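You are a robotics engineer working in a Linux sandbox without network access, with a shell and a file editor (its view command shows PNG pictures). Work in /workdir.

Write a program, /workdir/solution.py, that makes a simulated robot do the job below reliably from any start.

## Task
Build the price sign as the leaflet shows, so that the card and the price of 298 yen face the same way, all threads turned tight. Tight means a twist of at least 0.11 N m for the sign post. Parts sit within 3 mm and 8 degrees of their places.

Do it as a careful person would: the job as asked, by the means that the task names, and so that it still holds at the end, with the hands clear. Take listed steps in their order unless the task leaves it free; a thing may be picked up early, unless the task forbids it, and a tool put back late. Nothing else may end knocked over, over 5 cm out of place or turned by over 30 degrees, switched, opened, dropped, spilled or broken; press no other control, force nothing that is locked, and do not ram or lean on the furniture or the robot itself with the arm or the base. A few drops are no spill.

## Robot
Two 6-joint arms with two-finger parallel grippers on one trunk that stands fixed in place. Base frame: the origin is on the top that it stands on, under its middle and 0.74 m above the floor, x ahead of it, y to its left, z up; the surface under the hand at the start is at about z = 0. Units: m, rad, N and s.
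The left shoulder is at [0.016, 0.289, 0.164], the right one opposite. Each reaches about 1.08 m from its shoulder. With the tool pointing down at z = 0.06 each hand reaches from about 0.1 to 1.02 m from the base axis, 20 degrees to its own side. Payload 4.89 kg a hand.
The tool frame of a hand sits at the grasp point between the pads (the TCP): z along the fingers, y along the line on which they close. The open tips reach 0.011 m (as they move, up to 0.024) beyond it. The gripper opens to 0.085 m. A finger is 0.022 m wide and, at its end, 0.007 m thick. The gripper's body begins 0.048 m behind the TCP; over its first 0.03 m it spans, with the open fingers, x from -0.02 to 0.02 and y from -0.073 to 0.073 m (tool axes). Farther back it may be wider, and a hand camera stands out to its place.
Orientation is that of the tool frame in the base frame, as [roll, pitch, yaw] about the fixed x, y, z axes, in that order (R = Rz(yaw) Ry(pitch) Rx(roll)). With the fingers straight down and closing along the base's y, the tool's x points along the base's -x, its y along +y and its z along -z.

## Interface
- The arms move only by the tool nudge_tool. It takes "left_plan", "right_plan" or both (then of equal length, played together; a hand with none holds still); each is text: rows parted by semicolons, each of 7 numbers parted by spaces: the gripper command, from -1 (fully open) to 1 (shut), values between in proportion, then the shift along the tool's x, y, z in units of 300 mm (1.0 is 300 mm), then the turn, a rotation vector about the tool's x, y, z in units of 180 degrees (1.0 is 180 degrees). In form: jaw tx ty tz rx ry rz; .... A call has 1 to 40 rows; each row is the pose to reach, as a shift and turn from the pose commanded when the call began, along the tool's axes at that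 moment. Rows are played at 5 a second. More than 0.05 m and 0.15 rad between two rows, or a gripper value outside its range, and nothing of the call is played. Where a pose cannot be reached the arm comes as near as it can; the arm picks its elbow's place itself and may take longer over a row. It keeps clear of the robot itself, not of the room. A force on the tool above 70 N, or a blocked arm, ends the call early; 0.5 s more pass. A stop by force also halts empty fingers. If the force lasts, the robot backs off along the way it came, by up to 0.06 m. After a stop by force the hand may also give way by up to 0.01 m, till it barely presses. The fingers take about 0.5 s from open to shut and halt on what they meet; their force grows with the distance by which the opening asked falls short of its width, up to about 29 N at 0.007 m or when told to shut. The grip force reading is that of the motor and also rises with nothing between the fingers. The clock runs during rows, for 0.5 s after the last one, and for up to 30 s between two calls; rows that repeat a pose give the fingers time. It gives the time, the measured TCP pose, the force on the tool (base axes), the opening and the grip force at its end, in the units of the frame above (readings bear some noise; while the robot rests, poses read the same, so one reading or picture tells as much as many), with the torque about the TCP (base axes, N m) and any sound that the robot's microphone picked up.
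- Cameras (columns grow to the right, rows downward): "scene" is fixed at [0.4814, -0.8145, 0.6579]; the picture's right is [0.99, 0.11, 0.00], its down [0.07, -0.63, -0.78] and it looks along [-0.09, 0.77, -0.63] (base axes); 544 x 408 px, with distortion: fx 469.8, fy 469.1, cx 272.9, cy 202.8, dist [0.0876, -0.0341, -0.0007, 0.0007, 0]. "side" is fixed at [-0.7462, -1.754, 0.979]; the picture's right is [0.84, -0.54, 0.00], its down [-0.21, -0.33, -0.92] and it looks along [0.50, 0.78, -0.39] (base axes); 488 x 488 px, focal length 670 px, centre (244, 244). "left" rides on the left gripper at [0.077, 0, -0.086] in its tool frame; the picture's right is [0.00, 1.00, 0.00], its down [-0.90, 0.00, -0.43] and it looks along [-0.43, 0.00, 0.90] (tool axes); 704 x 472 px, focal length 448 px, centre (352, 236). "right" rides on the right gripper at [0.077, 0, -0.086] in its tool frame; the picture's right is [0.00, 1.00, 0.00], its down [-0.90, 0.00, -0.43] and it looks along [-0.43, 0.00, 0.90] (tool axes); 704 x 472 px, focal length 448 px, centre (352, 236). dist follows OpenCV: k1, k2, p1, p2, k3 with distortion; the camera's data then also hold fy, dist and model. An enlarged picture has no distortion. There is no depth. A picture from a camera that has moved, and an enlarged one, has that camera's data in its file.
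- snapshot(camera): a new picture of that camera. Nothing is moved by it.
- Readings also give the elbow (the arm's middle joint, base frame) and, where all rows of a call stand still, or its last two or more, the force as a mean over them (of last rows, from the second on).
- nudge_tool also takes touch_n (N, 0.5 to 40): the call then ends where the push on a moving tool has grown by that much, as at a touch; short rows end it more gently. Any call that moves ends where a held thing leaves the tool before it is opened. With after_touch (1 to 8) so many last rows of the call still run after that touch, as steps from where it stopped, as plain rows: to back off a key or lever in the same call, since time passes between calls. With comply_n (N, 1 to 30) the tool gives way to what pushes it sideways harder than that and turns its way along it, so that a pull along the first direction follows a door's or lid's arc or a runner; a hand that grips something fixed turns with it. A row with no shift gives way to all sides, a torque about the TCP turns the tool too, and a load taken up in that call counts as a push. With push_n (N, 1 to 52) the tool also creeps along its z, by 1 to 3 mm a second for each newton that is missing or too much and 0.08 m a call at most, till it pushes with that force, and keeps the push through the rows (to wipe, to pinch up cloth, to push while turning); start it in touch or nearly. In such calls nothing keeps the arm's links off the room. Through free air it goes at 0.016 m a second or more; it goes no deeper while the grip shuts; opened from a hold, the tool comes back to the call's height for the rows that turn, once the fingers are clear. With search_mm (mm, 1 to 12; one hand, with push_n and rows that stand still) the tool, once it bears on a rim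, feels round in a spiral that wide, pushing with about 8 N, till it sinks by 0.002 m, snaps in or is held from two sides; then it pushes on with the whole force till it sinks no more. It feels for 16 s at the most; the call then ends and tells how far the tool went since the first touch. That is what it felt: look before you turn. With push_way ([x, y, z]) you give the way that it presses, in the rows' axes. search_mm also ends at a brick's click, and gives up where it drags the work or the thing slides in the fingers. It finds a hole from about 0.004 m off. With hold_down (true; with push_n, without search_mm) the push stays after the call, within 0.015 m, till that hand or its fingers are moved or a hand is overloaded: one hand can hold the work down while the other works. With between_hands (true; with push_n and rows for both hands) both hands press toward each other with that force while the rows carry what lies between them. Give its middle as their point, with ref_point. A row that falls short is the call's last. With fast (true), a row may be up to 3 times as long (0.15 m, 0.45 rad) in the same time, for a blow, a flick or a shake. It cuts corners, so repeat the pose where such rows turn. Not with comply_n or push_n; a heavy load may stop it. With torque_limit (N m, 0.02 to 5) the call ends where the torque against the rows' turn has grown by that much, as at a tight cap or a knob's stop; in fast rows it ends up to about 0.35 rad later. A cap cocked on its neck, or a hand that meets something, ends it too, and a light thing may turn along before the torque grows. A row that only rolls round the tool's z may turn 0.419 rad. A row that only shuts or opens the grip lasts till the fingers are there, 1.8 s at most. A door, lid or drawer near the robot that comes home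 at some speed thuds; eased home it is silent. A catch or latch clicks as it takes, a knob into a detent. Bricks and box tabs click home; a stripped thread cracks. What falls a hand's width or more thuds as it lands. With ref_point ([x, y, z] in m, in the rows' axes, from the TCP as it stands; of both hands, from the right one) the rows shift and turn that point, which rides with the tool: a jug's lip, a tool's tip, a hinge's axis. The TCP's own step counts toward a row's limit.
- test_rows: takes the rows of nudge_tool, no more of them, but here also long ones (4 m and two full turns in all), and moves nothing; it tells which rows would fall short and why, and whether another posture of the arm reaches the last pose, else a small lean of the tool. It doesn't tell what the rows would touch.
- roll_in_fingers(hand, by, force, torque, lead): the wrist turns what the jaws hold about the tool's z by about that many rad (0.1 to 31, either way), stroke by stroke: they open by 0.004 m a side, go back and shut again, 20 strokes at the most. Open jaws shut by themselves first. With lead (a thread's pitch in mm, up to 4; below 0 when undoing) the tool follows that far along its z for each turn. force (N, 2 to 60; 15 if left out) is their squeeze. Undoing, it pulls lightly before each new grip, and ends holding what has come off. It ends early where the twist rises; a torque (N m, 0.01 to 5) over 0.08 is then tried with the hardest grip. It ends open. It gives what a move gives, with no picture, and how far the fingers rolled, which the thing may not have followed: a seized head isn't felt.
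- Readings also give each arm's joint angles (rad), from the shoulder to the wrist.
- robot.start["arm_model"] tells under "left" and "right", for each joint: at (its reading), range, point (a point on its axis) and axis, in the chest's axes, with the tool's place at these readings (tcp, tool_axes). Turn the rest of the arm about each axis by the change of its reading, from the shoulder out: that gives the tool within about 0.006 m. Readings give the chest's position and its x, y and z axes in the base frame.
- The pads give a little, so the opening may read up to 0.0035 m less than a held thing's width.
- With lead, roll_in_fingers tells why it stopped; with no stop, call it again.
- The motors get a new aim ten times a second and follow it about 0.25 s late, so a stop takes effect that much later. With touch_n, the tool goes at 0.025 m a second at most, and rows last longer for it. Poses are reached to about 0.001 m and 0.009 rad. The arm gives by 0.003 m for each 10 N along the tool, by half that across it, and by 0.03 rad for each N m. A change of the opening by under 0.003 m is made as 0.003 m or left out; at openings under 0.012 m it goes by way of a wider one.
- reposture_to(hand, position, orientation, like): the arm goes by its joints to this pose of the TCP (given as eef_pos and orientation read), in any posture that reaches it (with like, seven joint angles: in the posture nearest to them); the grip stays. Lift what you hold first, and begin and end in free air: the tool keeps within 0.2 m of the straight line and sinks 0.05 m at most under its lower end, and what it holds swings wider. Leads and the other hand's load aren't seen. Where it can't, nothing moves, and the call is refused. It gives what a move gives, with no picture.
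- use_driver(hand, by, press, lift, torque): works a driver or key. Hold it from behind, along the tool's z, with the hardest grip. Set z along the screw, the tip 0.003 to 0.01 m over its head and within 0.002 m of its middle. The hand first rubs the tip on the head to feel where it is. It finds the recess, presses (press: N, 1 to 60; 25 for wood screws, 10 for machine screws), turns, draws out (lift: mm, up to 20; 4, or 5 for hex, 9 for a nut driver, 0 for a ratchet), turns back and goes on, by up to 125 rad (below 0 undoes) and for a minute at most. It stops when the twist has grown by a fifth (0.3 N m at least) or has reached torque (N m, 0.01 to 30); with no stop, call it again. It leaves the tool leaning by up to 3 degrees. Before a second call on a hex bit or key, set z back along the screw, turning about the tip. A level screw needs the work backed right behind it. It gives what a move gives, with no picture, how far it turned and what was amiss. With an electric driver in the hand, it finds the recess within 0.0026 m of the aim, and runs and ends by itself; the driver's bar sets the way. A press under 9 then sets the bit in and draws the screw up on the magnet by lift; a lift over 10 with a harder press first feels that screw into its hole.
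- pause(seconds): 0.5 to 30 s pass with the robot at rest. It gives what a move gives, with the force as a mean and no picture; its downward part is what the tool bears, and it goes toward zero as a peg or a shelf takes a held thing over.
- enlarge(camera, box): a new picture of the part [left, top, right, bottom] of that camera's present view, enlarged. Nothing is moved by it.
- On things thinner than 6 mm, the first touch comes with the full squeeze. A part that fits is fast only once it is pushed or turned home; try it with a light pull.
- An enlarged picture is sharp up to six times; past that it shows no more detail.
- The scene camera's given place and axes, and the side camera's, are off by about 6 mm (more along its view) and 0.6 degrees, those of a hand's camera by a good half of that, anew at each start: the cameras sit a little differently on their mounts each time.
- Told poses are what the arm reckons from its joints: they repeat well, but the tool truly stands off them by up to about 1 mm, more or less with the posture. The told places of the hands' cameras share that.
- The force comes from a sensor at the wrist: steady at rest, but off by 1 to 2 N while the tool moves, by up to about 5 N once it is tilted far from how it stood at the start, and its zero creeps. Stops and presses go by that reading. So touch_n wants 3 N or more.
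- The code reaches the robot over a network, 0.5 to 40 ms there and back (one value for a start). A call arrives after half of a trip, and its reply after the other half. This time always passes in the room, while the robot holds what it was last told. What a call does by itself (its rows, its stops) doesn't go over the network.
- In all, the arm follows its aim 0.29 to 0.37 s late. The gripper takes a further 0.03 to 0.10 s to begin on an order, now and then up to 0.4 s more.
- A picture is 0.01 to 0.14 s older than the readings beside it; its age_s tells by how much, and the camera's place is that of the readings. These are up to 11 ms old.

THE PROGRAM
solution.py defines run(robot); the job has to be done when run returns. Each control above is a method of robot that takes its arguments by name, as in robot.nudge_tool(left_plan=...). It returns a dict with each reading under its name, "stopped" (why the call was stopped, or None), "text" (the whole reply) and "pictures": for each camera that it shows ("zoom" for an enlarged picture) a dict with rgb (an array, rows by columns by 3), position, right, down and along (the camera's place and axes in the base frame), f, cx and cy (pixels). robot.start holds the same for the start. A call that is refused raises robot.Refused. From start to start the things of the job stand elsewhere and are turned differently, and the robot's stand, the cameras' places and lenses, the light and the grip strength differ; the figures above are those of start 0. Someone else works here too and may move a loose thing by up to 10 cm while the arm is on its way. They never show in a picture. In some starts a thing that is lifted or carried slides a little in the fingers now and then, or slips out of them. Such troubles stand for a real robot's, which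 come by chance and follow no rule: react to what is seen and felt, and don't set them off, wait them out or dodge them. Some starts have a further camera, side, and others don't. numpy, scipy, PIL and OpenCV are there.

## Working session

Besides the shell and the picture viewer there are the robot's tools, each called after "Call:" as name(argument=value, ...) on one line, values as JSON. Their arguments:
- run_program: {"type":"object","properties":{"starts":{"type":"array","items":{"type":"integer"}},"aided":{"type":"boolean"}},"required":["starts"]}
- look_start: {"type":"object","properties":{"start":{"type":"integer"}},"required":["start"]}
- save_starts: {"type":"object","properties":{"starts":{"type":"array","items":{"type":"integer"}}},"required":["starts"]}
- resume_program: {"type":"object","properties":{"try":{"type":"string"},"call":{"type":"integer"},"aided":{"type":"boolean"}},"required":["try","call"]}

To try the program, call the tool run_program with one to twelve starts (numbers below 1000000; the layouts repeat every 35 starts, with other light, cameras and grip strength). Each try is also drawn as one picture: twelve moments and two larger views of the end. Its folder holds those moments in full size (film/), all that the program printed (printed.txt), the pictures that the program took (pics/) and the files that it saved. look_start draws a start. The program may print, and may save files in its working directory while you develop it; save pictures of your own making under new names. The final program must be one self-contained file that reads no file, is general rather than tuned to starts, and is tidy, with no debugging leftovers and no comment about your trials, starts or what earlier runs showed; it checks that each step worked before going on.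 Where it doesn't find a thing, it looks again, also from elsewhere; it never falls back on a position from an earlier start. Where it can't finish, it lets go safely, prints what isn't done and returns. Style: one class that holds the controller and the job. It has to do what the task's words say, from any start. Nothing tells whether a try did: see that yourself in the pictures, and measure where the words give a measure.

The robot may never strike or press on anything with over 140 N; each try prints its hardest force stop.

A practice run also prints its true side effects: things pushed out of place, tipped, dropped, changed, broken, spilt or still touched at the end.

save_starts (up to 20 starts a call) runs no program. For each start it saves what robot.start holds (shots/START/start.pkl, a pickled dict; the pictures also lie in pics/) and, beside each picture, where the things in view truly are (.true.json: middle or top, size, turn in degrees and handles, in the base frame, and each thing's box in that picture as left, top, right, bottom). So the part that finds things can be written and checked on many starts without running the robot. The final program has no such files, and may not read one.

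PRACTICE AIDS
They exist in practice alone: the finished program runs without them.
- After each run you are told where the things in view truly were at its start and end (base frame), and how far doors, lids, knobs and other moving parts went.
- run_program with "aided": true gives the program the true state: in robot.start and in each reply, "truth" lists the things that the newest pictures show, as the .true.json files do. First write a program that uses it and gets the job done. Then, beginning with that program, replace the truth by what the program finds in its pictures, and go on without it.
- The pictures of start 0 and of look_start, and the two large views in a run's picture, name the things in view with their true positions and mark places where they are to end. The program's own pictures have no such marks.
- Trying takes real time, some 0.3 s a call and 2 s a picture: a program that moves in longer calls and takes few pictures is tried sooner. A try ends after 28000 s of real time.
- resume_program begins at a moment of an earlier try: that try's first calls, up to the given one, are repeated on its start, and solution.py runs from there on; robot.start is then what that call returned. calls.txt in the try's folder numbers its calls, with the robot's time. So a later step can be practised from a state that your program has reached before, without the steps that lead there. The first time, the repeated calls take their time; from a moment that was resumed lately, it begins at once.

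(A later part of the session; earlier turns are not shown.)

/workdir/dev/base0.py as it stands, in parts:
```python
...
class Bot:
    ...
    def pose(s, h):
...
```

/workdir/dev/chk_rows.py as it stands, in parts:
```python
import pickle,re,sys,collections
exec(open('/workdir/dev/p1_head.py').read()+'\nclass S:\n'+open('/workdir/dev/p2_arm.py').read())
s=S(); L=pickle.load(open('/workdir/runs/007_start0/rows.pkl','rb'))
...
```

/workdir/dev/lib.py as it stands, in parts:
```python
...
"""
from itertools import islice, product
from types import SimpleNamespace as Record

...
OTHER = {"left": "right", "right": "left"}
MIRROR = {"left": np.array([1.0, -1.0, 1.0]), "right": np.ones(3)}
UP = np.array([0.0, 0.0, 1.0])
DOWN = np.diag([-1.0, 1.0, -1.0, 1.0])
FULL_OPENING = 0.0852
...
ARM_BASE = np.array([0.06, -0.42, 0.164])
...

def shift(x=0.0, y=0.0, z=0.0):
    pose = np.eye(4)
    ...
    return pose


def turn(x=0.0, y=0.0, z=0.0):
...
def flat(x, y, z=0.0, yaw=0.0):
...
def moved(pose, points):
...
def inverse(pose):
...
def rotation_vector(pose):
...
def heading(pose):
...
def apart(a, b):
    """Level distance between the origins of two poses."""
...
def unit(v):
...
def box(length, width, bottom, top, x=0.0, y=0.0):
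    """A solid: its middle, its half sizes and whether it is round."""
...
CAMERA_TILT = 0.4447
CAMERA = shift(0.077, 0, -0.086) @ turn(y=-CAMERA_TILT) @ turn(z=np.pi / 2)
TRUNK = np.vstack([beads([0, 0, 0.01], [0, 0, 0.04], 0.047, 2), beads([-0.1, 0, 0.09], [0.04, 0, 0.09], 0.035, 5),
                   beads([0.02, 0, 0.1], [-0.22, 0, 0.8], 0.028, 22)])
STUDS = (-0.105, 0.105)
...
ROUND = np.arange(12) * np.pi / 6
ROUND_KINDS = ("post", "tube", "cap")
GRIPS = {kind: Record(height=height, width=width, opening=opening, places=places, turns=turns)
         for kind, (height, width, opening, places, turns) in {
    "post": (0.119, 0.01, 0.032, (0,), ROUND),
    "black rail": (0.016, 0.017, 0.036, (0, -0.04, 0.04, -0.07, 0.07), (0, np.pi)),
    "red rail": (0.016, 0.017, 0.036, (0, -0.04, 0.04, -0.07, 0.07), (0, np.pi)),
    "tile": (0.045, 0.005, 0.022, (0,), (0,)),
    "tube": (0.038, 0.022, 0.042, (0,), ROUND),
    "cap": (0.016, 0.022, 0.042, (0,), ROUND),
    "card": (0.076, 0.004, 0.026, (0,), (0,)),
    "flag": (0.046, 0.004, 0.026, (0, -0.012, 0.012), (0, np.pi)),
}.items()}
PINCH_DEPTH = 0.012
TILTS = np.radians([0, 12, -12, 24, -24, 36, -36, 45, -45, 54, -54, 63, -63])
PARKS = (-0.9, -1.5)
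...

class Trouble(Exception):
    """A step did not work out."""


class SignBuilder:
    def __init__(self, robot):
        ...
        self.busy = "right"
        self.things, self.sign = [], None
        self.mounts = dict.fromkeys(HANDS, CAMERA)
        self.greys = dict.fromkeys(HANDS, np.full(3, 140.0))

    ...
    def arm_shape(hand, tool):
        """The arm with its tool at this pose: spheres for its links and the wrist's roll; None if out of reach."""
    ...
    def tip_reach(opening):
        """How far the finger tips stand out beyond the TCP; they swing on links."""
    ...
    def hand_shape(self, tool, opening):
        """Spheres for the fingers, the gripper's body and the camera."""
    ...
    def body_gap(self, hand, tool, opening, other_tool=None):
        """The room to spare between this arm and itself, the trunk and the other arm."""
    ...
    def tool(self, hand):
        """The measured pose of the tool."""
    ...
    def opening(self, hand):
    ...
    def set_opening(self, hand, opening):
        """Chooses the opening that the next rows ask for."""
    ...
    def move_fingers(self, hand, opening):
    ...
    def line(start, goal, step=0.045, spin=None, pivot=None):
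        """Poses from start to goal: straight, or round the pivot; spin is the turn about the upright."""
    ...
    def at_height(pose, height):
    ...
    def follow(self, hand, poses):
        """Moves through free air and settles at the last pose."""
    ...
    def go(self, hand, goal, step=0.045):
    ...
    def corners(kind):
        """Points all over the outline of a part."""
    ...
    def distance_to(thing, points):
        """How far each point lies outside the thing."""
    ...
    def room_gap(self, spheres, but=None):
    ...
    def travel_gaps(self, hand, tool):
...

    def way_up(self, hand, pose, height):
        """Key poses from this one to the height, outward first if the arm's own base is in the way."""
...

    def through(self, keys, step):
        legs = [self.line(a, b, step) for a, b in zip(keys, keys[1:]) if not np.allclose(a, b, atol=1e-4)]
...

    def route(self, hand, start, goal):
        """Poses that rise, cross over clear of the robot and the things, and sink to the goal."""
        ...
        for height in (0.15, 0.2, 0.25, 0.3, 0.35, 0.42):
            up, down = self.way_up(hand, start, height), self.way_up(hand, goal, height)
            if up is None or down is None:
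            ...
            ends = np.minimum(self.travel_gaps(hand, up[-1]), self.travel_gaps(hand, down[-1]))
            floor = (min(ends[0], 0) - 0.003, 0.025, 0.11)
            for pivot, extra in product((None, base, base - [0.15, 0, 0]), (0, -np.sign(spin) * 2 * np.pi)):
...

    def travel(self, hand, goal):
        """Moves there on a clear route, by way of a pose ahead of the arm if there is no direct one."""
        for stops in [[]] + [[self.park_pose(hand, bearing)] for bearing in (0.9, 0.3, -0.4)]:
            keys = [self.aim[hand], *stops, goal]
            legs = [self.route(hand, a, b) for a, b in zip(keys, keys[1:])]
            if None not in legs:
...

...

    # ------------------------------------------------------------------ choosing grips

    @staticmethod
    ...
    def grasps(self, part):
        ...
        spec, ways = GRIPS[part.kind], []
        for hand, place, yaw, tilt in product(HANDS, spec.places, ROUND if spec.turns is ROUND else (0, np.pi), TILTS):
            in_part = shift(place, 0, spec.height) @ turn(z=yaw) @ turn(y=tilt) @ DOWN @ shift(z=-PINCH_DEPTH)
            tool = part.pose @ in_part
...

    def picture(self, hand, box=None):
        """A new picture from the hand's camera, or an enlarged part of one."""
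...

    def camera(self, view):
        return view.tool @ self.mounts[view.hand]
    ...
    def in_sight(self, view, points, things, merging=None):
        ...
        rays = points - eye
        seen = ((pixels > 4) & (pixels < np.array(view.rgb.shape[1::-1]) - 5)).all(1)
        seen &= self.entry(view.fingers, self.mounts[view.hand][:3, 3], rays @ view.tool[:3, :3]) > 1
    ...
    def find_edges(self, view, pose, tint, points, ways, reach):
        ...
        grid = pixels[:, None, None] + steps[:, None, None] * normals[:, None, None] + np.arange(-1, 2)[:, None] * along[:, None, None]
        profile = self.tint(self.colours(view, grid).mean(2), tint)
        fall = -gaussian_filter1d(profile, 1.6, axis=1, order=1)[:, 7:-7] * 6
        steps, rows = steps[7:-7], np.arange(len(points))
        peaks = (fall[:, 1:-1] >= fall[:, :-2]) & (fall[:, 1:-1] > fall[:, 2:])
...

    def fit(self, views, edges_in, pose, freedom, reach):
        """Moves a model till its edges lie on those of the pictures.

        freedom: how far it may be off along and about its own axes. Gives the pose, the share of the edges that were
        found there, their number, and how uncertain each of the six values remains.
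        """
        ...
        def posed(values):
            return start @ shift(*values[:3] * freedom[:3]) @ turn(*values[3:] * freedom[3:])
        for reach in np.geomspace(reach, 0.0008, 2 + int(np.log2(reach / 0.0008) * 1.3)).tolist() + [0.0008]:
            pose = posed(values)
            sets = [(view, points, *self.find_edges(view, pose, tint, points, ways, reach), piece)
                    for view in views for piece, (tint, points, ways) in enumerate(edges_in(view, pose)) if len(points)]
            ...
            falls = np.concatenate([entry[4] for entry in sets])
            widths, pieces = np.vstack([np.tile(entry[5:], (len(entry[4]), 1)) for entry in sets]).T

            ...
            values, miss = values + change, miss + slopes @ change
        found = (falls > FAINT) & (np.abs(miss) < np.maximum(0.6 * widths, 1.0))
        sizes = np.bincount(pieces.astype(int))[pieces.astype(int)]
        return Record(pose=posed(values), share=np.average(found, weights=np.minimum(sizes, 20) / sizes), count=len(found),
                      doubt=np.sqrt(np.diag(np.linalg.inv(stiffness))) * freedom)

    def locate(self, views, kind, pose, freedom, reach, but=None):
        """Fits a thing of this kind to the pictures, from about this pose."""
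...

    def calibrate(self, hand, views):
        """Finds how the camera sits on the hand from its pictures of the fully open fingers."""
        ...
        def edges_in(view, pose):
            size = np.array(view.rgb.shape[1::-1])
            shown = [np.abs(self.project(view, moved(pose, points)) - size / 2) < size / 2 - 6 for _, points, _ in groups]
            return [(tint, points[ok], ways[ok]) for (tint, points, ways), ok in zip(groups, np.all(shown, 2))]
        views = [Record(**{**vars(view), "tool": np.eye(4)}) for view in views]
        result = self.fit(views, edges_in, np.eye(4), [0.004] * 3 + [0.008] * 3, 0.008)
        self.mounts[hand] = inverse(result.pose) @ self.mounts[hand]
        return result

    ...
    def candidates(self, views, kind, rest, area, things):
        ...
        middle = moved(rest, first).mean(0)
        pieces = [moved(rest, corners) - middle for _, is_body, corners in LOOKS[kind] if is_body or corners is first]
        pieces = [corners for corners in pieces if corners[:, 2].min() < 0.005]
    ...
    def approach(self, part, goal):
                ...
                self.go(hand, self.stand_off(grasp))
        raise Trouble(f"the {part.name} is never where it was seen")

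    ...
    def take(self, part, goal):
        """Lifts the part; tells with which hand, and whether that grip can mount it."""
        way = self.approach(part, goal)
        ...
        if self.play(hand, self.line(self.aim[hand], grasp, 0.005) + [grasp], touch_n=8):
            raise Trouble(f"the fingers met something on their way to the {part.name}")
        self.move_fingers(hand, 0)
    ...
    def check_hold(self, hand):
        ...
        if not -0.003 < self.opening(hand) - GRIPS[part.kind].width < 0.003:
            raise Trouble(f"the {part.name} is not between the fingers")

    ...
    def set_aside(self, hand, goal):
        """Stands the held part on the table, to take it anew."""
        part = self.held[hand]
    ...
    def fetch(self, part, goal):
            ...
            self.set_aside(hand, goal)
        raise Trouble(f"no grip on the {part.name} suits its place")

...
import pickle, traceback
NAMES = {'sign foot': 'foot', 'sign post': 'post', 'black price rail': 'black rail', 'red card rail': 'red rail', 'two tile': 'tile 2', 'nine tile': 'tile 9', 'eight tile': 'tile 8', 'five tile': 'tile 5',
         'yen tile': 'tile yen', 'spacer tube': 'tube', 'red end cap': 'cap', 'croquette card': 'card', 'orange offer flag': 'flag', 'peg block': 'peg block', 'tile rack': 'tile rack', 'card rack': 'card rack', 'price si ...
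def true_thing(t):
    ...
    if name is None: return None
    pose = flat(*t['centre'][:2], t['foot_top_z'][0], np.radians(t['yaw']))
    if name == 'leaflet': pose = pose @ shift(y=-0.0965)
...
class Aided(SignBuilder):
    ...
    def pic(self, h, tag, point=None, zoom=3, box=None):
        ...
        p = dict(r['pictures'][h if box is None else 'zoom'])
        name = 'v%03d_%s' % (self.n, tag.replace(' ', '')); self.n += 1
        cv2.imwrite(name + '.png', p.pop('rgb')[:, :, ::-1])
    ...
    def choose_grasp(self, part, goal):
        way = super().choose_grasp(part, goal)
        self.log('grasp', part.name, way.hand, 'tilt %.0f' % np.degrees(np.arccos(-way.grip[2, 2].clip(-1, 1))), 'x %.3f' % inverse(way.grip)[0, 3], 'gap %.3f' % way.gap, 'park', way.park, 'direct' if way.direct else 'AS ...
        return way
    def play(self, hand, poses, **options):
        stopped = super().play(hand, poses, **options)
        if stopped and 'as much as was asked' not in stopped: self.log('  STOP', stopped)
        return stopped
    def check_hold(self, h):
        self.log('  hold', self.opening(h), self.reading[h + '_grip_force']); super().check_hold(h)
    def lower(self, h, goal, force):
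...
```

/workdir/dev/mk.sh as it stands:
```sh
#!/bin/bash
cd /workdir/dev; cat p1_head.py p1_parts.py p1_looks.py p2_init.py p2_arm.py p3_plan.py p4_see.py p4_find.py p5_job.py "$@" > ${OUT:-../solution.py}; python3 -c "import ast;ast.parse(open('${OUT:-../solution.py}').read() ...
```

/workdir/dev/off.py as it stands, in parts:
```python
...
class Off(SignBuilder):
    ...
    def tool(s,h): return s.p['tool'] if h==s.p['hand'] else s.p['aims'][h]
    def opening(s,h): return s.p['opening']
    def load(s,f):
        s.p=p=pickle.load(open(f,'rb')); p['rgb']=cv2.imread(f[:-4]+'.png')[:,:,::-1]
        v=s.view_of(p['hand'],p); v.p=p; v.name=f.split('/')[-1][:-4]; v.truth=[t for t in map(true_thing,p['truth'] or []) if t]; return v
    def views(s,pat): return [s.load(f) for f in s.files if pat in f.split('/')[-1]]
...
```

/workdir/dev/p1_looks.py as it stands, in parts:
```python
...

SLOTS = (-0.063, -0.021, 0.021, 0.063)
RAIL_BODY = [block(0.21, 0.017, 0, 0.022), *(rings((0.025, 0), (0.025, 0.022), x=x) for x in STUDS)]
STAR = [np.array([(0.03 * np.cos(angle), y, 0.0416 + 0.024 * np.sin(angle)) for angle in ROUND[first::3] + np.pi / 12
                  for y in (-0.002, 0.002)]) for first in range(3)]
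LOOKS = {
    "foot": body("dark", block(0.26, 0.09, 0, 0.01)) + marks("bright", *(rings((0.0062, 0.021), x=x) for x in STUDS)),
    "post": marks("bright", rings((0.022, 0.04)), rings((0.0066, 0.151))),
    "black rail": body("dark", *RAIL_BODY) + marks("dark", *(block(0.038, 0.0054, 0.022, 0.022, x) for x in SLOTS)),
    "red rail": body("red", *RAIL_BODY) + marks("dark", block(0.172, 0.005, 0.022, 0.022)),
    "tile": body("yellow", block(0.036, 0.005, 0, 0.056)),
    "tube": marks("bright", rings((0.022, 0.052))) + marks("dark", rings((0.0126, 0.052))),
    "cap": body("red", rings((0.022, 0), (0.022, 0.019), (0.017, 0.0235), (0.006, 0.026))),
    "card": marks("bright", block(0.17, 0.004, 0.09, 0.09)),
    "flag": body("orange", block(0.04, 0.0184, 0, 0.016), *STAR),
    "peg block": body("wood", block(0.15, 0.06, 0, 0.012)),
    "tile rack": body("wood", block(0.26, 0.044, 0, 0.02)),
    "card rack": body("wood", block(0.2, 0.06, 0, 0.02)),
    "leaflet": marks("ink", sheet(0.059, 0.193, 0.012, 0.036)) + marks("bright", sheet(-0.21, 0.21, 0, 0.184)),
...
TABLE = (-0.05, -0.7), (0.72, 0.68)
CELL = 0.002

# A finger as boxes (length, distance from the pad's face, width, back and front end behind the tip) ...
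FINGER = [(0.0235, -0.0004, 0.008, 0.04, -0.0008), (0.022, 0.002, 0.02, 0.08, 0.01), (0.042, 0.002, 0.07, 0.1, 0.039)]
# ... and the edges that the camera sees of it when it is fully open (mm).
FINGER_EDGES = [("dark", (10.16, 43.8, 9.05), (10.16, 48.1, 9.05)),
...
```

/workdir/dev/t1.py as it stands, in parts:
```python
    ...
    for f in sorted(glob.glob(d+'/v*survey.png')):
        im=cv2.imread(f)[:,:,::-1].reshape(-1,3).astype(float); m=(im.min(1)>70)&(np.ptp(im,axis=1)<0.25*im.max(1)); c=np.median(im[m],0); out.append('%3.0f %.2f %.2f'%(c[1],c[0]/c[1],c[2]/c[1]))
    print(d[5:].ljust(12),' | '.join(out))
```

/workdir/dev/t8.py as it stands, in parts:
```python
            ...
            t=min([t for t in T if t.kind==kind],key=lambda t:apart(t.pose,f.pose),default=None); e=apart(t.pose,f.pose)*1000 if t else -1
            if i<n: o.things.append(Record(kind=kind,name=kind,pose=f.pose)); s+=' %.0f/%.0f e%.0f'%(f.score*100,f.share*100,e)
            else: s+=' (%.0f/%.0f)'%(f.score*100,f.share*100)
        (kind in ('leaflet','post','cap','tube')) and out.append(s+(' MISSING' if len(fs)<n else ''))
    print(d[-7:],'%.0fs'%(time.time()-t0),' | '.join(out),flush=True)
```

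```bash
cd /workdir/dev; cat > t10.py <<'E'
from off import *
E=[]
for d in RUNS:
    for f in glob.glob(d+'/v*look.pkl')+glob.glob(d+'/v*above.pkl'):
        p=pickle.load(open(f,'rb')); a,t=p['aims'][p['hand']],p['tool']; e=inverse(a)@t; E.append(np.r_[(t-a)[:3,3],e[:3,3],rotation_vector(e)]*1000)
E=np.array(E); print(len(E),E.mean(0),E.std(0),np.percentile(np.abs(E),95,axis=0),sep='\n')
for d in RUNS[:4]:
    for f in sorted(glob.glob(d+'/v*above.pkl')):
        p=pickle.load(open(f,'rb')); a,t=p['aims'][p['hand']],p['tool']; print(f.split('/')[-1][5:-10],(t[:3,3]*1000).round(1),end=' ')
    print()
print([ (t.name,t.pose[:2,3]) for v in Off(RUNS[10]).views('_look') for t in v.truth if t.kind=='tube'][:6])
E
python3 t10.py; grep -h -E "TROUBLE|FAIL|STOP" ../runs/016_start{7,12}/log.txt | cut -c1-260; tail -n 3 ../runs/016_start7/calls.txt | cut -c1-300
```

```text
345
[-0.13 -0.01 -0.04  0.06  0.04  0.05 -0.1   0.48  0.26]
[0.5  0.45 0.47 0.46 0.5  0.47 3.23 2.83 2.86]
[0.8  0.8  0.8  0.85 0.85 0.8  6.   5.   5.45]
post [309.6  65.2 157.1] post [ 309.4 -145.3  157.4] blackrail [310.  -39.8 193.8] tile2 [310.   22.7 134.6] 
post [309.7 215.  156.5] post [310.8   5.9 157.3] blackrail [321.5 115.6 194.5] tile2 [326.6 177.4 129.8] tile9 [347.2 128.8 132.4] 
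post [359.7 214.2 157.5] post [361.3   5.  156.1] blackrail [360.  109.8 194.8] tile2 [359.4 172.  134.7] tile9 [359.5 129.8 133.3] tile8 [359.9  89.6 134.1] tileyen [360.5  45.9 133.6] tube [359.3 214.8 216.6] tube [359.6   5.6 217.2] redrail [359.4 110.4 195.4] cap [359.1 217.7 193.5] cap [358.9   4.8 194. ] card [361.4 110.  238.6] flag [360.5 110.7 284.8] 
post [360.2 115.4 156.6] post [360.9 -95.2 156.7] blackrail [359.8  10.1 193.9] tile2 [359.8  73.5 134.1] tile9 [360.2  29.8 133.5] tile8 [360.5 -13.2 132.4] 
[('tube', array([ 0.36, -0.2 ])), ('tube', array([ 0.13, -0.29])), ('tube', array([ 0.36, -0.2 ])), ('tube', array([ 0.13, -0.29])), ('tube', array([ 0.36, -0.2 ])), ('tube', array([ 0.13, -0.29]))]
297   TROUBLE red rail take the right arm did not get there (out of reach) tool [ 0.145 -0.268  0.095] was [ 0.266 -0.103  0.   ] now ([0.266, -0.103, 0.011], 0)
300 FAIL <run_path>.Trouble: the left arm did not get there (out of reach) ['build', 'take', 'approach', 'park', 'travel', 'follow', 'run', 'build', 'go', 'follow']
121   STOP stopped in row 10 (right hand): the force on the tool passed its limit at 70 N (the readings are from after the stop); the commanded pose is now the measured one
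238   STOP stopped in row 12 (left hand): the held thing left the tool; the commanded pose is now the measured one
312   STOP stopped in row 6 (left hand): the held thing left the tool; the commanded pose is now the measured one
312   TROUBLE red rail carry the left arm did not get there (stopped in row 6 (left hand): the held thing left the tool; the tool [ 0.167 -0.008  0.153] was [ 0.165 -0.009  0.   ] now ([0.16, -0.011, 0.011], 0)
371   TROUBLE cap take the right arm did not get there (out of reach) tool [ 0.151 -0.266  0.078] was [ 0.447 -0.363  0.   ] now ([0.447, -0.363, 0.013], 0)
374 FAIL <run_path>.Trouble: the left arm did not get there (out of reach) ['build', 'take', 'approach', 'park', 'travel', 'follow', 'run', 'build', 'go', 'follow']
170 299.0 s pause
171 299.0 s snapshot
172 299.9 s nudge_tool
```

```bash
cd /workdir/runs; grep -B5 -A3 "70 N" 016_start12/log.txt | cut -c1-200; echo; tail -n 8 016_start12/log.txt | cut -c1-200; echo;  tail -n 8 016_start7/log.txt | cut -c1-200; cat 016_start12/printed.txt | head; ls 016_start12/film; cd ../dev; python3 - <<'E'
from off import *
for d in ('016_start7','016_start12'):
    o=Off('/workdir/runs/'+d); v=o.load(o.files[-1]); o.aim=v.p['aims']
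    for f in o.files[-4:]:
        v=o.load(f); T=v.p['aims']['right']; a=o.arm_shape('right',T); o.aim=v.p['aims']
        print(v.name,T[:3,3].round(3),T[:3,2],T[:3,0],'gap %.3f'%o.body_gap('right',T,0.04),'pan %.2f roll %.2f'%(a.pan,a.roll))
E
```

```text
90 grasp black rail right tilt 0 x -0.000 gap 0.016 park -0.9 direct
98 MOVED black rail [ 0.269 -0.105  0.   ] -> [ 0.261 -0.201  0.   ] -1 tilt 0
100 grasp black rail right tilt 0 x -0.000 gap 0.025 park -0.9 direct
108   hold 0.0173 33.4
110   hold 0.0173 34.3
121   STOP stopped in row 10 (right hand): the force on the tool passed its limit at 70 N (the readings are from after the stop); the commanded pose is now the measured one
121   lowered black rail 6 left mm 0.2 F [ 0.2  0.3 -0.1] True {}
124 grasp tile 2 right tilt 0 x 0.000 gap 0.020 park -1.5 direct
136   hold 0.0048 31.6

336   lowered red rail 6 left mm -0.0 F [-0.9  0.7  4.1] True {}
340 grasp cap left tilt 0 x 0.000 gap 0.004 park -1.5 direct
352   hold 0.0221 33.9
354   hold 0.0221 33.8
366   lowered cap 6 left mm 0.1 F [-0.2 -0.5  1.2] True {}
369 grasp cap left tilt 0 x 0.000 gap 0.026 park -0.9 direct
371   TROUBLE cap take the right arm did not get there (out of reach) tool [ 0.151 -0.266  0.078] was [ 0.447 -0.363  0.   ] now ([0.447, -0.363, 0.013], 0)
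374 FAIL <run_path>.Trouble: the left arm did not get there (out of reach) ['build', 'take', 'approach', 'park', 'travel', 'follow', 'run', 'build', 'go', 'follow']

256   lowered tube 6 left mm -0.1 F [-0.8 -0.7  0.3] True {}
260 grasp tube left tilt 24 x -0.005 gap 0.004 park -1.5 direct
274   hold 0.0221 36.9
276   hold 0.0221 36.6
290   lowered tube 6 left mm -0.3 F [-0.1 -1.   1.9] True {}
293 grasp red rail left tilt 0 x 0.000 gap 0.025 park -0.9 direct
297   TROUBLE red rail take the right arm did not get there (out of reach) tool [ 0.145 -0.268  0.095] was [ 0.266 -0.103  0.   ] now ([0.266, -0.103, 0.011], 0)
300 FAIL <run_path>.Trouble: the left arm did not get there (out of reach) ['build', 'take', 'approach', 'park', 'travel', 'follow', 'run', 'build', 'go', 'follow']
00_0s.png
01_26s.png
02_43s.png
03_70s.png
04_90s.png
05_114s.png
06_138s.png
07_176s.png
08_213s.png
09_269s.png
10_316s.png
11_375s.png
v054_tube_held [ 0.09 -0.84  0.42] [ 0. -0. -1.] [-0.07  1.    0.  ] gap 0.035 pan -1.82 roll -0.32
v055_tube_held [ 0.09 -0.84  0.42] [ 0. -0. -1.] [-0.07  1.    0.  ] gap 0.107 pan -1.82 roll -0.32
v056_tube_held [ 0.09 -0.84  0.42] [ 0. -0. -1.] [-0.07  1.    0.  ] gap 0.035 pan -1.82 roll -0.32
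v057_redrail_lost [ 0.3  -0.76  0.42] [ 0.  0. -1.] [-0.57  0.82  0.  ] gap -0.036 pan -1.29 roll -0.33
v070_cap_held [ 0.09 -0.84  0.42] [ 0. -0. -1.] [-0.07  1.   -0.  ] gap 0.018 pan -1.83 roll -0.33
v071_cap_held [ 0.09 -0.84  0.42] [ 0. -0. -1.] [-0.07  1.   -0.  ] gap 0.107 pan -1.83 roll -0.33
v072_cap_held [ 0.09 -0.84  0.42] [ 0. -0. -1.] [-0.07  1.   -0.  ] gap 0.018 pan -1.83 roll -0.33
v073_cap_lost [ 0.22 -0.79  0.42] [ 0. -0. -1.] [-0.41  0.91 -0.  ] gap -0.041 pan -1.49 roll -0.34
```

```bash
cd /workdir/dev; python3 - <<'E'
s=open('p4_see.py').read()
a=s.index('    def picture('); b=s.index('    def camera(')
s=s[:a]+'''    def picture(self, hand, window=None):
        """A new picture from the hand's camera, or an enlarged part of one."""
        if window is None:
            data = self.robot.snapshot(camera=hand)["pictures"][hand]
        else:
            data = self.robot.enlarge(camera=hand, box=[int(value) for value in window])["pictures"]["zoom"]
        view = self.view_from(hand, self.tool(hand), self.tool(OTHER[hand]), self.opening(hand))
        view.rgb, view.f, view.centre = data["rgb"].astype(np.float32), data["f"], np.array([data["cx"], data["cy"]]) - 0.5
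        return view

    def close_up(self, hand, points):
        """An enlarged picture of the points."""
        pixels = self.project(self.view_from(hand, self.tool(hand), self.tool(OTHER[hand]), 0), points)
        half = PICTURE_SIZE / 2 * np.clip((np.ptp(pixels, axis=0) / PICTURE_SIZE).max() * 1.15 + 0.03, 0.2, 1)
        middle = np.clip((pixels.min(0) + pixels.max(0)) / 2, half, PICTURE_SIZE - half)
        return self.picture(hand, [*(middle - half), *(middle + half)])

    def view_from(self, hand, tool, other_tool, opening):
        """The camera's data for this pose of the tool, with the parts of the robot that may stand in its way."""
        tip = self.tip_reach(opening)
        fingers = np.array([box(length, width, tip - back, tip - front, y=side * (opening / 2 + inner + width / 2))
                            for length, inner, width, back, front in FINGER for side in (-1, 1)])
        own, other = self.arm_shape(hand, tool), self.arm_shape(OTHER[hand], other_tool)
        spheres = [TRUNK, self.hand_shape(other_tool, self.opening(OTHER[hand]))]
        spheres += ([own.near, own.middle] if own else []) + ([other.near, other.middle, other.far] if other else [])
        return Record(hand=hand, tool=tool, fingers=fingers, spheres=np.vstack(spheres), masks=None,
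                      f=FOCAL_LENGTH, centre=PICTURE_SIZE / 2)

'''+s[b:]
s=s.replace("np.array(view.rgb.shape[1::-1]) - 5","PICTURE_SIZE - 5")
s=s.replace('''            size = np.array(view.rgb.shape[1::-1])
            shown = [np.abs(self.project(view, moved(pose, points)) - size / 2) < size / 2 - 6 for _, points, _ in groups]
''','''            shown = [np.abs(2 * self.project(view, moved(pose, points)) - PICTURE_SIZE) < PICTURE_SIZE - 12 for _, points, _ in groups]
''')
s=s.replace('''        profile = self.tint(self.colours(view, grid).mean(2), tint)
        fall = -gaussian_filter1d(profile, 1.6, axis=1, order=1)[:, 7:-7] * 6
''','''        colours = self.colours(view, grid).mean(2)
        profile = np.sqrt(colours) if tint == "any" else self.tint(colours, tint)
        fall = -gaussian_filter1d(profile, 1.6, axis=1, order=1)[:, 7:-7] * 6
        fall = np.abs(fall).mean(2) if tint == "any" else fall
''')
s=s.replace("def fit(self, views, edges_in, pose, freedom, reach):","def fit(self, views, edges_in, pose, freedom, reach, pivot=(0, 0, 0)):")
s=s.replace('''        freedom: how far it may be off along and about its own axes. Gives the pose, the share of the edges that were
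        found there, their number, and how uncertain each of the six values remains.''','''        freedom: how far it may be off along its own axes and about them, through the pivot. Gives the pose, the share
        of the edges that were found there, their number, and how uncertain each of the six values remains.''')
s=s.replace("start @ shift(*values[:3] * freedom[:3]) @ turn(*values[3:] * freedom[3:])","start @ shift(*values[:3] * freedom[:3] + pivot) @ turn(*values[3:] * freedom[3:]) @ inverse(shift(*pivot))")
s=s.replace("points, ways, reach), piece)","points, ways, reach), piece, tint != \"any\")")
s=s.replace("widths, pieces = np.vstack","widths, pieces, telling = np.vstack")
s=s.replace('''        return Record(pose=posed(values), share=np.average(found, weights=np.minimum(sizes, 20) / sizes), count=len(found),
''','''        weights = telling * np.minimum(sizes, 20) / sizes
        return Record(pose=posed(values), share=weights @ found / max(weights.sum(), 1), count=telling.sum(),
''')
a=s.index('    def locate('); b=s.index('    def calibrate')
s=s[:a]+'''    def standing_near(self, pose, but):
        return [thing for thing in self.things if thing is not but and apart(thing.pose, pose) < 0.35]

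    def locate(self, views, kind, pose, freedom, reach, but=None, pivot=(0, 0, 0)):
        """Fits a thing of this kind to the pictures, from about this pose."""
        near = self.standing_near(pose, but)
        return self.fit(views, lambda view, at: self.edges(view, kind, at, near), pose, freedom, reach, pivot)

'''+s[b:]
s=s.replace("        self.mounts[hand] = inverse(result.pose) @ self.mounts[hand]\n        return result","        if result.share > 0.6:\n            self.mounts[hand] = inverse(result.pose) @ self.mounts[hand]\n        return result.share > 0.6")
open('p4_see.py','w').write(s)
s=open('p1_looks.py').read()
s=s.replace('block(0.036, 0.005, 0, 0.056)),','block(0.036, 0.005, 0, 0.056)) + marks("any", block(0.036, 0.005, 0.056, 0.056)),')
s=s.replace('rings((0.0126, 0.052))),','rings((0.0126, 0.052))) + body("any", rings((0.022, 0), (0.022, 0.052))),')
s=s.replace('block(0.17, 0.004, 0.09, 0.09)),','block(0.17, 0.004, 0.09, 0.09)) + body("any", block(0.17, 0.004, 0, 0.09)),')
open('p1_looks.py','w').write(s)
s=open('p1_head.py').read().replace("TRUNK = np.vstack","FOCAL_LENGTH, PICTURE_SIZE = 448.0, np.array([704, 472])\nTRUNK = np.vstack"); open('p1_head.py','w').write(s)
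s=open('p4_find.py').read()
s=s.replace("for _, is_body, corners in LOOKS[kind] if is_body or corners is first]","for name, is_body, corners in LOOKS[kind] if name == tint and is_body or corners is first]")
open('p4_find.py','w').write(s)
s=open('off.py').read()
s=s.replace("v=s.view_of(p['hand'],p); v.p=p","h=p['hand']; v=s.view_from(h,p['tool'],p['aims'][OTHER[h]],p['opening']); v.rgb=p['rgb'].astype(np.float32); v.f=p['f']; v.centre=np.array([p['cx'],p['cy']])-0.5; v.p=p")
s=s.replace("def opening(s,h): return s.p['opening']","def opening(s,h): return s.p['opening'] if h==s.p['hand'] else s.p.get('other_opening',0.085)")
open('off.py','w').write(s)
E
OUT=lib.py ./mk.sh x_truth.py
cat > t11.py <<'E'
"""in-hand fits from perturbed starts against the truth"""
from off import *
import collections
R=collections.defaultdict(list); rng=np.random.default_rng(0)
for d in RUNS[int(sys.argv[1])::2]:
    o=Off(d)
    for v in o.views('_held.'):
        h=v.p['held']
        if not h: continue
        kind=h['kind']; pose=v.tool@h['grip']; t=min([t for t in v.truth if t.kind==kind],key=lambda t:np.linalg.norm((t.pose-pose)[:3,3]),default=None)
        if kind in ROUND_KINDS: pose=pose@turn(z=heading(inverse(pose)@v.tool@turn(z=np.pi/2))-np.pi/2)
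        o.things=[x for x in v.truth if x is not t]; piv=(0,0,GRIPS[kind].height)
        fr=[.003,.0005,.008,.008,.05,.004]
        a=o.locate([v],kind,pose,fr,0.004,pivot=piv); b=o.locate([v],kind,shift(z=0.006)@pose,fr,0.008,pivot=piv)
        e=inverse(pose)@a.pose; e2=inverse(a.pose)@b.pose
        tz=(t.pose[2,3]-pose[2,3]) if t and t.tilt<2 else np.nan
        R[kind].append(np.r_[e[:2,3]*1000,(e[2,3]-tz)*1000,np.degrees(rotation_vector(e)[:2]),a.share,e2[[0,2],3]*1000,a.doubt[[0,2]]*1000,np.degrees(a.doubt[4]),tz*1000])
pickle.dump(dict(R),open('r%s.pk'%sys.argv[1],'wb'))
E
cat > t11s.py <<'E'
import pickle,numpy as np
np.set_printoptions(precision=1,suppress=True,linewidth=220)
A,B=[pickle.load(open('r%d.pk'%i,'rb')) for i in (0,1)]
print('cols x y z-true roll pitch share*10 | restart dx dz | doubt x z pitch')
for k in A:
    a=np.array(A[k]+B.get(k,[])); a[:,5]*=10; print(k.ljust(10),len(a),'med',np.nanmedian(a[:,:11],0),'p90dev',np.nanpercentile(np.abs(a-np.nanmedian(a,0))[:,:8],90,axis=0),'max',np.nanmax(np.abs(a-np.nanmedian(a,0))[:,:8],axis=0))
E
python3 t11.py 0 & python3 t11.py 1; wait; python3 t11s.py
```

```text
cols x y z-true roll pitch share*10 | restart dx dz | doubt x z pitch
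post       62 med [-1.  -0.  -0.5  0.   0.5  9.4 -0.   0.1  0.6  0.6  0.3] p90dev [0.7 0.3 1.  0.3 0.2 0.8 3.7 5.9] max [ 1.   0.8  1.2  0.4  0.4  1.4  4.8 10.6]
black rail 32 med [-0.1 -0.  -0.6  0.   0.1  7.5 -0.   0.   0.2  0.3  0.2] p90dev [1.7 0.1 2.2 0.1 2.7 0.9 0.2 0.5] max [5.2 0.2 5.3 0.2 5.3 2.7 4.3 3.4]
tile       119 med [ 0.2  0.1 -0.2  0.1 -0.2  8.7  0.   0.   0.3  0.3  0.2] p90dev [ 1.1  0.3  1.   0.3  0.7  1.2  6.5 15.5] max [ 3.6  0.5  7.9  0.4  4.5  2.9  7.3 19.1]
tube       56 med [-0.4 -0.   0.5 -0.  -0.1 10.  -0.   0.   0.2  0.2  0.2] p90dev [0.6 0.3 0.8 0.4 0.1 0.4 0.  0. ] max [2.4 0.4 3.8 0.6 4.6 3.6 0.  0. ]
red rail   26 med [-0.2  0.  -1.7 -0.   0.6  6.9  0.   0.1  3.   0.6  0.6] p90dev [0.4 0.1 0.7 0.1 1.2 2.1 0.  0.1] max [0.5 0.2 0.9 0.1 1.7 2.3 0.1 0.2]
cap        44 med [-0.3  0.   0.5 -0.  -0.4  9.4 -0.   0.1  0.9  1.   1.9] p90dev [0.8 0.1 1.2 0.1 1.  0.6 0.  0.1] max [1.1 0.1 2.1 0.1 1.4 1.  0.1 0.4]
card       22 med [ 0.8 -0.1  5.3  0.  -0.6  9.9 -0.3  0.3  3.   1.6  1.7] p90dev [1.9 0.4 5.  0.1 1.5 0.4 0.6 0.4] max [2.6 1.3 5.6 0.4 2.  1.1 0.6 0.9]
flag       21 med [-0.1 -0.1 -0.  -0.   1.2  9.4 -0.   0.1  1.5  1.   1.8] p90dev [0.8 0.3 1.4 0.3 1.5 1.6 0.1 0.2] max [4.7 0.6 6.3 0.4 3.2 3.8 3.5 1.7]
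```

```bash
cd /workdir/dev; python3 - <<'E'
s=open('p4_see.py').read()
s=s.replace('''        sizes = np.bincount(pieces.astype(int))[pieces.astype(int)]
        weights = telling * np.minimum(sizes, 20) / sizes
''','''        facing = np.concatenate([np.arctan2(*entry[3].T) for entry in sets])
        sides = (pieces * 4 + np.round(facing * 2 / np.pi) % 4).astype(int)
        sizes = np.bincount(sides)[sides]
        weights = telling * np.minimum(sizes, 6) / sizes
''')
s=s.replace("np.maximum(0.6 * widths, 1.0))","np.maximum(widths, 1.3))")
s+='''    def locate_with_load(self, views, holder, freedom, reach):
        """Fits a thing together with the parts that sit on it."""
        members = [(holder, np.eye(4))] + [(part, part.seat) for part in self.things if part.holder is holder]

        def edges_in(view, pose):
            things = [Record(kind=part.kind, pose=pose @ seat) for part, seat in members]
            others = [thing for thing in self.standing_near(pose, holder) if thing.holder is not holder]
            return [(tint, moved(seat, points), ways @ seat[:3, :3].T) for thing, (_, seat) in zip(things, members)
                    for tint, points, ways in self.edges(view, thing.kind, thing.pose, others + [t for t in things if t is not thing])]
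        return self.fit(views, edges_in, holder.pose, freedom, reach)

'''
open('p4_see.py','w').write(s)

s=open('p1_parts.py').read()
s=s.replace('"tile": (0.045,','"tile": (0.037,').replace('"tube": (0.038,','"tube": (0.033,').replace('"card": (0.076,','"card": (0.062,').replace('"flag": (0.046,','"flag": (0.037,').replace('"cap": (0.016,','"cap": (0.0155,')
s=s.replace('PINCH_DEPTH =','''SLOTS = (-0.063, -0.021, 0.021, 0.063)
# The leaflet's steps: the part, its seat along and above the foot, how far it slides in, and the part it goes on.
STEPS = [*(("post", x, 0.01, 0.011, "foot") for x in STUDS),
         ("black rail", 0, 0.05, 0.111, "foot"),
         *((f"tile {mark}", x, 0.056, 0.016, "black rail") for mark, x in zip(("2", "9", "8", "yen"), SLOTS)),
         *(("tube", x, 0.072, 0.089, "post") for x in STUDS),
         ("red rail", 0, 0.124, 0.037, "foot"),
         *(("cap", x, 0.146, 0.015, "post") for x in STUDS),
         ("card", 0, 0.13, 0.016, "red rail"),
         ("flag", 0, 0.208, 0.012, "card")]
PINCH_DEPTH =''')
open('p1_parts.py','w').write(s)
s=open('p1_looks.py').read()
s=s.replace('SLOTS = (-0.063, -0.021, 0.021, 0.063)\n','')
s=s.replace('CELL = 0.002','''CELL = 0.002
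# Where the right hand's camera first looks down from (x, y, yaw), and the parts of its picture that show the fingers.
SURVEY = (0.24, -0.02, 0.4), (0.42, -0.05, 0), (0.4, -0.4, 0), (0.27, -0.34, 0)
FINGER_WINDOWS = (0, 295, 264, 472), (440, 295, 704, 472)
SURE = 0.55''')
open('p1_looks.py','w').write(s)

s=open('p3_plan.py').read()
a=s.index('    def way_up'); b=s.index('    def through')
s=s[:a]+'''    def way_up(self, hand, pose, height, slack):
        """Key poses from this one to the height, first back or outward if the arm's own base is in the way."""
        floor = np.minimum(self.travel_gaps(hand, pose), (0, 0.015, 0)) - (slack, 0.003, 0.003)
        outward = unit((pose[:3, 3] - ARM_BASE * MIRROR[hand]) * [1, 1, 0])
        steps = [moved(turn(z=angle), outward * far) for far in (0.06, 0.14) for angle in (0, 0.7, -0.7, 1.4, -1.4)]
        for step in [np.zeros(3), -0.06 * pose[:3, 2], *steps, *(step + 0.05 * UP for step in steps)]:
            aside = shift(*step) @ pose
            keys = [pose, aside, self.at_height(aside, max(height, aside[2, 3]))]
            if all((self.travel_gaps(hand, between) >= floor).all() for between in self.through(keys, 0.02)):
                return keys
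        return None

'''+s[b:]
s=s.replace("def route(self, hand, start, goal):","def route(self, hand, start, goal, slack):").replace("start, height), self.way_up(hand, goal, height)","start, height, slack), self.way_up(hand, goal, height, slack)")
s=s.replace("floor = (min(ends[0], 0) - 0.003, 0.025, 0.11)","floor = (max(min(ends[0], 0), -0.02) - slack, 0.05 - 2 * slack if self.held[hand] else 0.025, 0.11)")
s=s.replace('''        for stops in [[]] + [[self.park_pose(hand, bearing)] for bearing in (0.9, 0.3, -0.4)]:
''','''        detours = [[]] + [[self.park_pose(hand, bearing)] for bearing in (0.9, 0.3, -0.4)]
        for slack, stops in product((0.003, 0.015), detours):
''').replace("self.route(hand, a, b)","self.route(hand, a, b, slack)")
s=s.replace("ROUND if spec.turns is ROUND else","ROUND if part.kind in ROUND_KINDS else")
s=s.replace("in_part = shift(place, 0, spec.height) @ turn(z=yaw) @ turn(y=tilt) @ DOWN @ shift(z=-PINCH_DEPTH)","in_part = shift(place, 0, spec.height) @ turn(z=yaw) @ turn(y=tilt) @ DOWN @ shift(z=-PINCH_DEPTH)")
open('p3_plan.py','w').write(s)

s=open('p4_find.py').read()
s+='''    # ------------------------------------------------------------------ looking about

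    def vantage(self, hand, points, facing, other_tools, before):
        """The rating and the tool pose from which the hand sees the points best, unlike the views before."""
        best, middle = (-np.inf, None), points.mean(0)
        for lean, azimuth, distance in product((0.1, 0.45, 0.75, 1.0), ROUND, (0.32, 0.42, 0.52)):
            ray = moved(turn(z=azimuth) @ turn(y=lean), UP)
            eye = middle + distance * ray
            tool = flat(*eye, azimuth + np.pi) @ turn(y=0.3 - lean) @ DOWN @ shift(*-CAMERA[:3, 3])
            rating = min(ray @ facing, 0.75) - distance - 0.1 * apart(tool, self.aim[hand])
            rating -= 0.6 * any(np.linalg.norm(self.camera(view)[:3, 3] - eye) < 0.12 for view in before)
            if rating + 3 < best[0] or min(self.body_gap(hand, tool, FULL_OPENING, other) for other in other_tools) < 0.015:
                continue
            arm = self.arm_shape(hand, tool)
            spheres = np.vstack([self.hand_shape(tool, FULL_OPENING), arm.far, arm.middle])
            if (spheres[:, 2] - spheres[:, 3]).min() > self.headroom and self.room_gap(spheres) > 0.04:
                view = self.view_from(hand, tool, other_tools[0], FULL_OPENING)
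                rating += 3 * self.in_sight(view, points, self.things).mean()
                if rating > best[0]:
                    best = rating, tool
        return best

    def go_and_look(self, points, facing=UP, before=()):
        """Brings the better placed of the two empty hands to where it sees the points, and tells which."""
        options = [(*self.vantage(hand, points, facing, [self.park_pose(OTHER[hand], bearing)], before), hand, bearing)
                   for hand in HANDS for bearing in PARKS]
        _, tool, hand, bearing = max(options, key=lambda option: option[0] + 0.1 * (option[2] == self.busy) + 0.1 * option[3])
        if tool is None:
            raise Trouble("no hand gets a view of the place")
        self.make_way(hand, bearing)
        self.set_opening(hand, FULL_OPENING)
        self.travel(hand, tool)
        return hand

    def more_views(self, views, near):
        """Adds views of the table, one at a time: of the places least seen so far, from that point outward."""
        spots = np.array([(x, y, 0.015) for x in np.arange(0.02, 0.6, 0.03) for y in np.arange(-0.62, 0.6, 0.03)])
        bases = np.array([ARM_BASE, ARM_BASE * MIRROR["left"], (0, 0, 0)])
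        free = np.linalg.norm((spots[:, None] - bases)[..., :2], axis=2).min(1) > 0.095
        spots = spots[np.all([free] + [self.distance_to(thing, spots) > 0.01 for thing in self.things], 0)]
        cost = np.linalg.norm((spots - near)[:, :2], axis=1)
        for _ in range(10):
            seen = sum(self.in_sight(view, spots, self.things) * 1.0 for view in views)
            spot = spots[np.argmin(cost + 0.35 * seen)]
            patch = np.linalg.norm(spots - spot, axis=1) < 0.07
            cost[patch] += 0.2
            views.append(self.picture(self.go_and_look(spots[patch], UP, views)))
            yield

    def add(self, kind, pose, holder=None, entry=0.0):
        """Notes a thing; a part that comes on a holder has its home there."""
        seat = holder and inverse(holder.pose) @ pose
        home = holder and Record(holder=holder, seat=seat, entry=entry, base=holder)
        self.things.append(Record(kind=kind, name=kind, pose=pose, holder=holder, seat=seat, home=home, grip=None))
        return self.things[-1]

    def place(self, thing, pose):
        """Notes where a thing is now, and with it what it holds."""
        thing.pose = pose
        for part in self.things:
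            if part.holder is thing:
                part.pose = pose @ part.seat
        if thing.holder:
            thing.seat = inverse(thing.holder.pose) @ pose

    def look_down(self, hand):
        """Pictures of the hand's half of the table from above; they also tell how its camera sits."""
        views, fingers, side = [], [], MIRROR[hand][1]
        for x, y, yaw in SURVEY:
            self.travel(hand, flat(x, y * side, 0.52, yaw * side) @ turn(y=CAMERA_TILT) @ DOWN @ shift(*-CAMERA[:3, 3]))
            views.append(self.picture(hand))
            fingers += [self.picture(hand, window) for window in FINGER_WINDOWS if len(views) < 3]
        if not self.calibrate(hand, views + fingers):
            raise Trouble(f"the {hand} camera does not show its fingers as it should")
        self.park(hand)
        return views

    def survey(self):
        """Finds everything on the table and reads the tiles and the card."""
        for hand in HANDS:
            self.go(hand, self.at_height(self.aim[hand], 0.4))
        self.park("left")
        views, found = self.look_down("right") + self.look_down("left"), {}
        for kind, (count, height) in STOCK.items():
            for _ in range(count):
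                for _ in chain([None], self.more_views(views, np.array([0.3, 0, 0]))):
                    fits = self.search(views, kind, shift(z=height))
                    if fits and fits[0].share > (0.4 if kind == "leaflet" else SURE):
                        break
                else:
                    raise Trouble(f"a {kind} is nowhere to be seen")
                found[kind] = self.add(kind, fits[0].pose, found["peg block"] if kind == "post" else None, 0.014)
        self.sign, self.headroom = found["foot"], 0.12
        tiles = [self.add("tile", found["tile rack"].pose @ shift(x, 0, 0.006), found["tile rack"], 0.014) for x in RACK_SLOTS]
        self.read(tiles)
        self.read([self.add("card", found["card rack"].pose @ shift(z=0.006), found["card rack"], 0.014)])
        for tile, mark in zip(tiles, self.marks_on(tiles)):
            tile.name = f"tile {mark}"

    def read(self, parts):
        """Looks at the faces of flat parts that stand in a row; notes their print, and which face has it."""
        unread, before = list(parts), []
        for _ in range(5):
            points = np.vstack([moved(part.pose, PRINTS[part.kind][::4, ::4].reshape(-1, 3)) for part in unread])
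            view = self.close_up(self.go_and_look(points, -unread[0].pose[:3, 1], before), points)
            before.append(view)
            for part in list(unread):
                fit = self.locate([view], part.kind, part.pose, (0.002, 0.001, 0, 0.01, 0, 0.01), 0.003, part)
                face = moved(fit.pose, PRINTS[part.kind])
                if self.in_sight(view, face.reshape(-1, 3), self.standing_near(part.pose, part)).mean() < 0.85:
                    continue
                green = self.colours(view, self.project(view, face))[..., 1]
                part.print = np.clip(3 - 4 * green / np.percentile(green, 85), 0, 1)
                if moved(inverse(part.pose), self.camera(view)[:3, 3])[1] > 0:
                    continue
                if part.print.mean() > 0.04:
                    unread = [other for other in unread if other is not part]
                else:
                    self.place(part, part.pose @ turn(z=np.pi))
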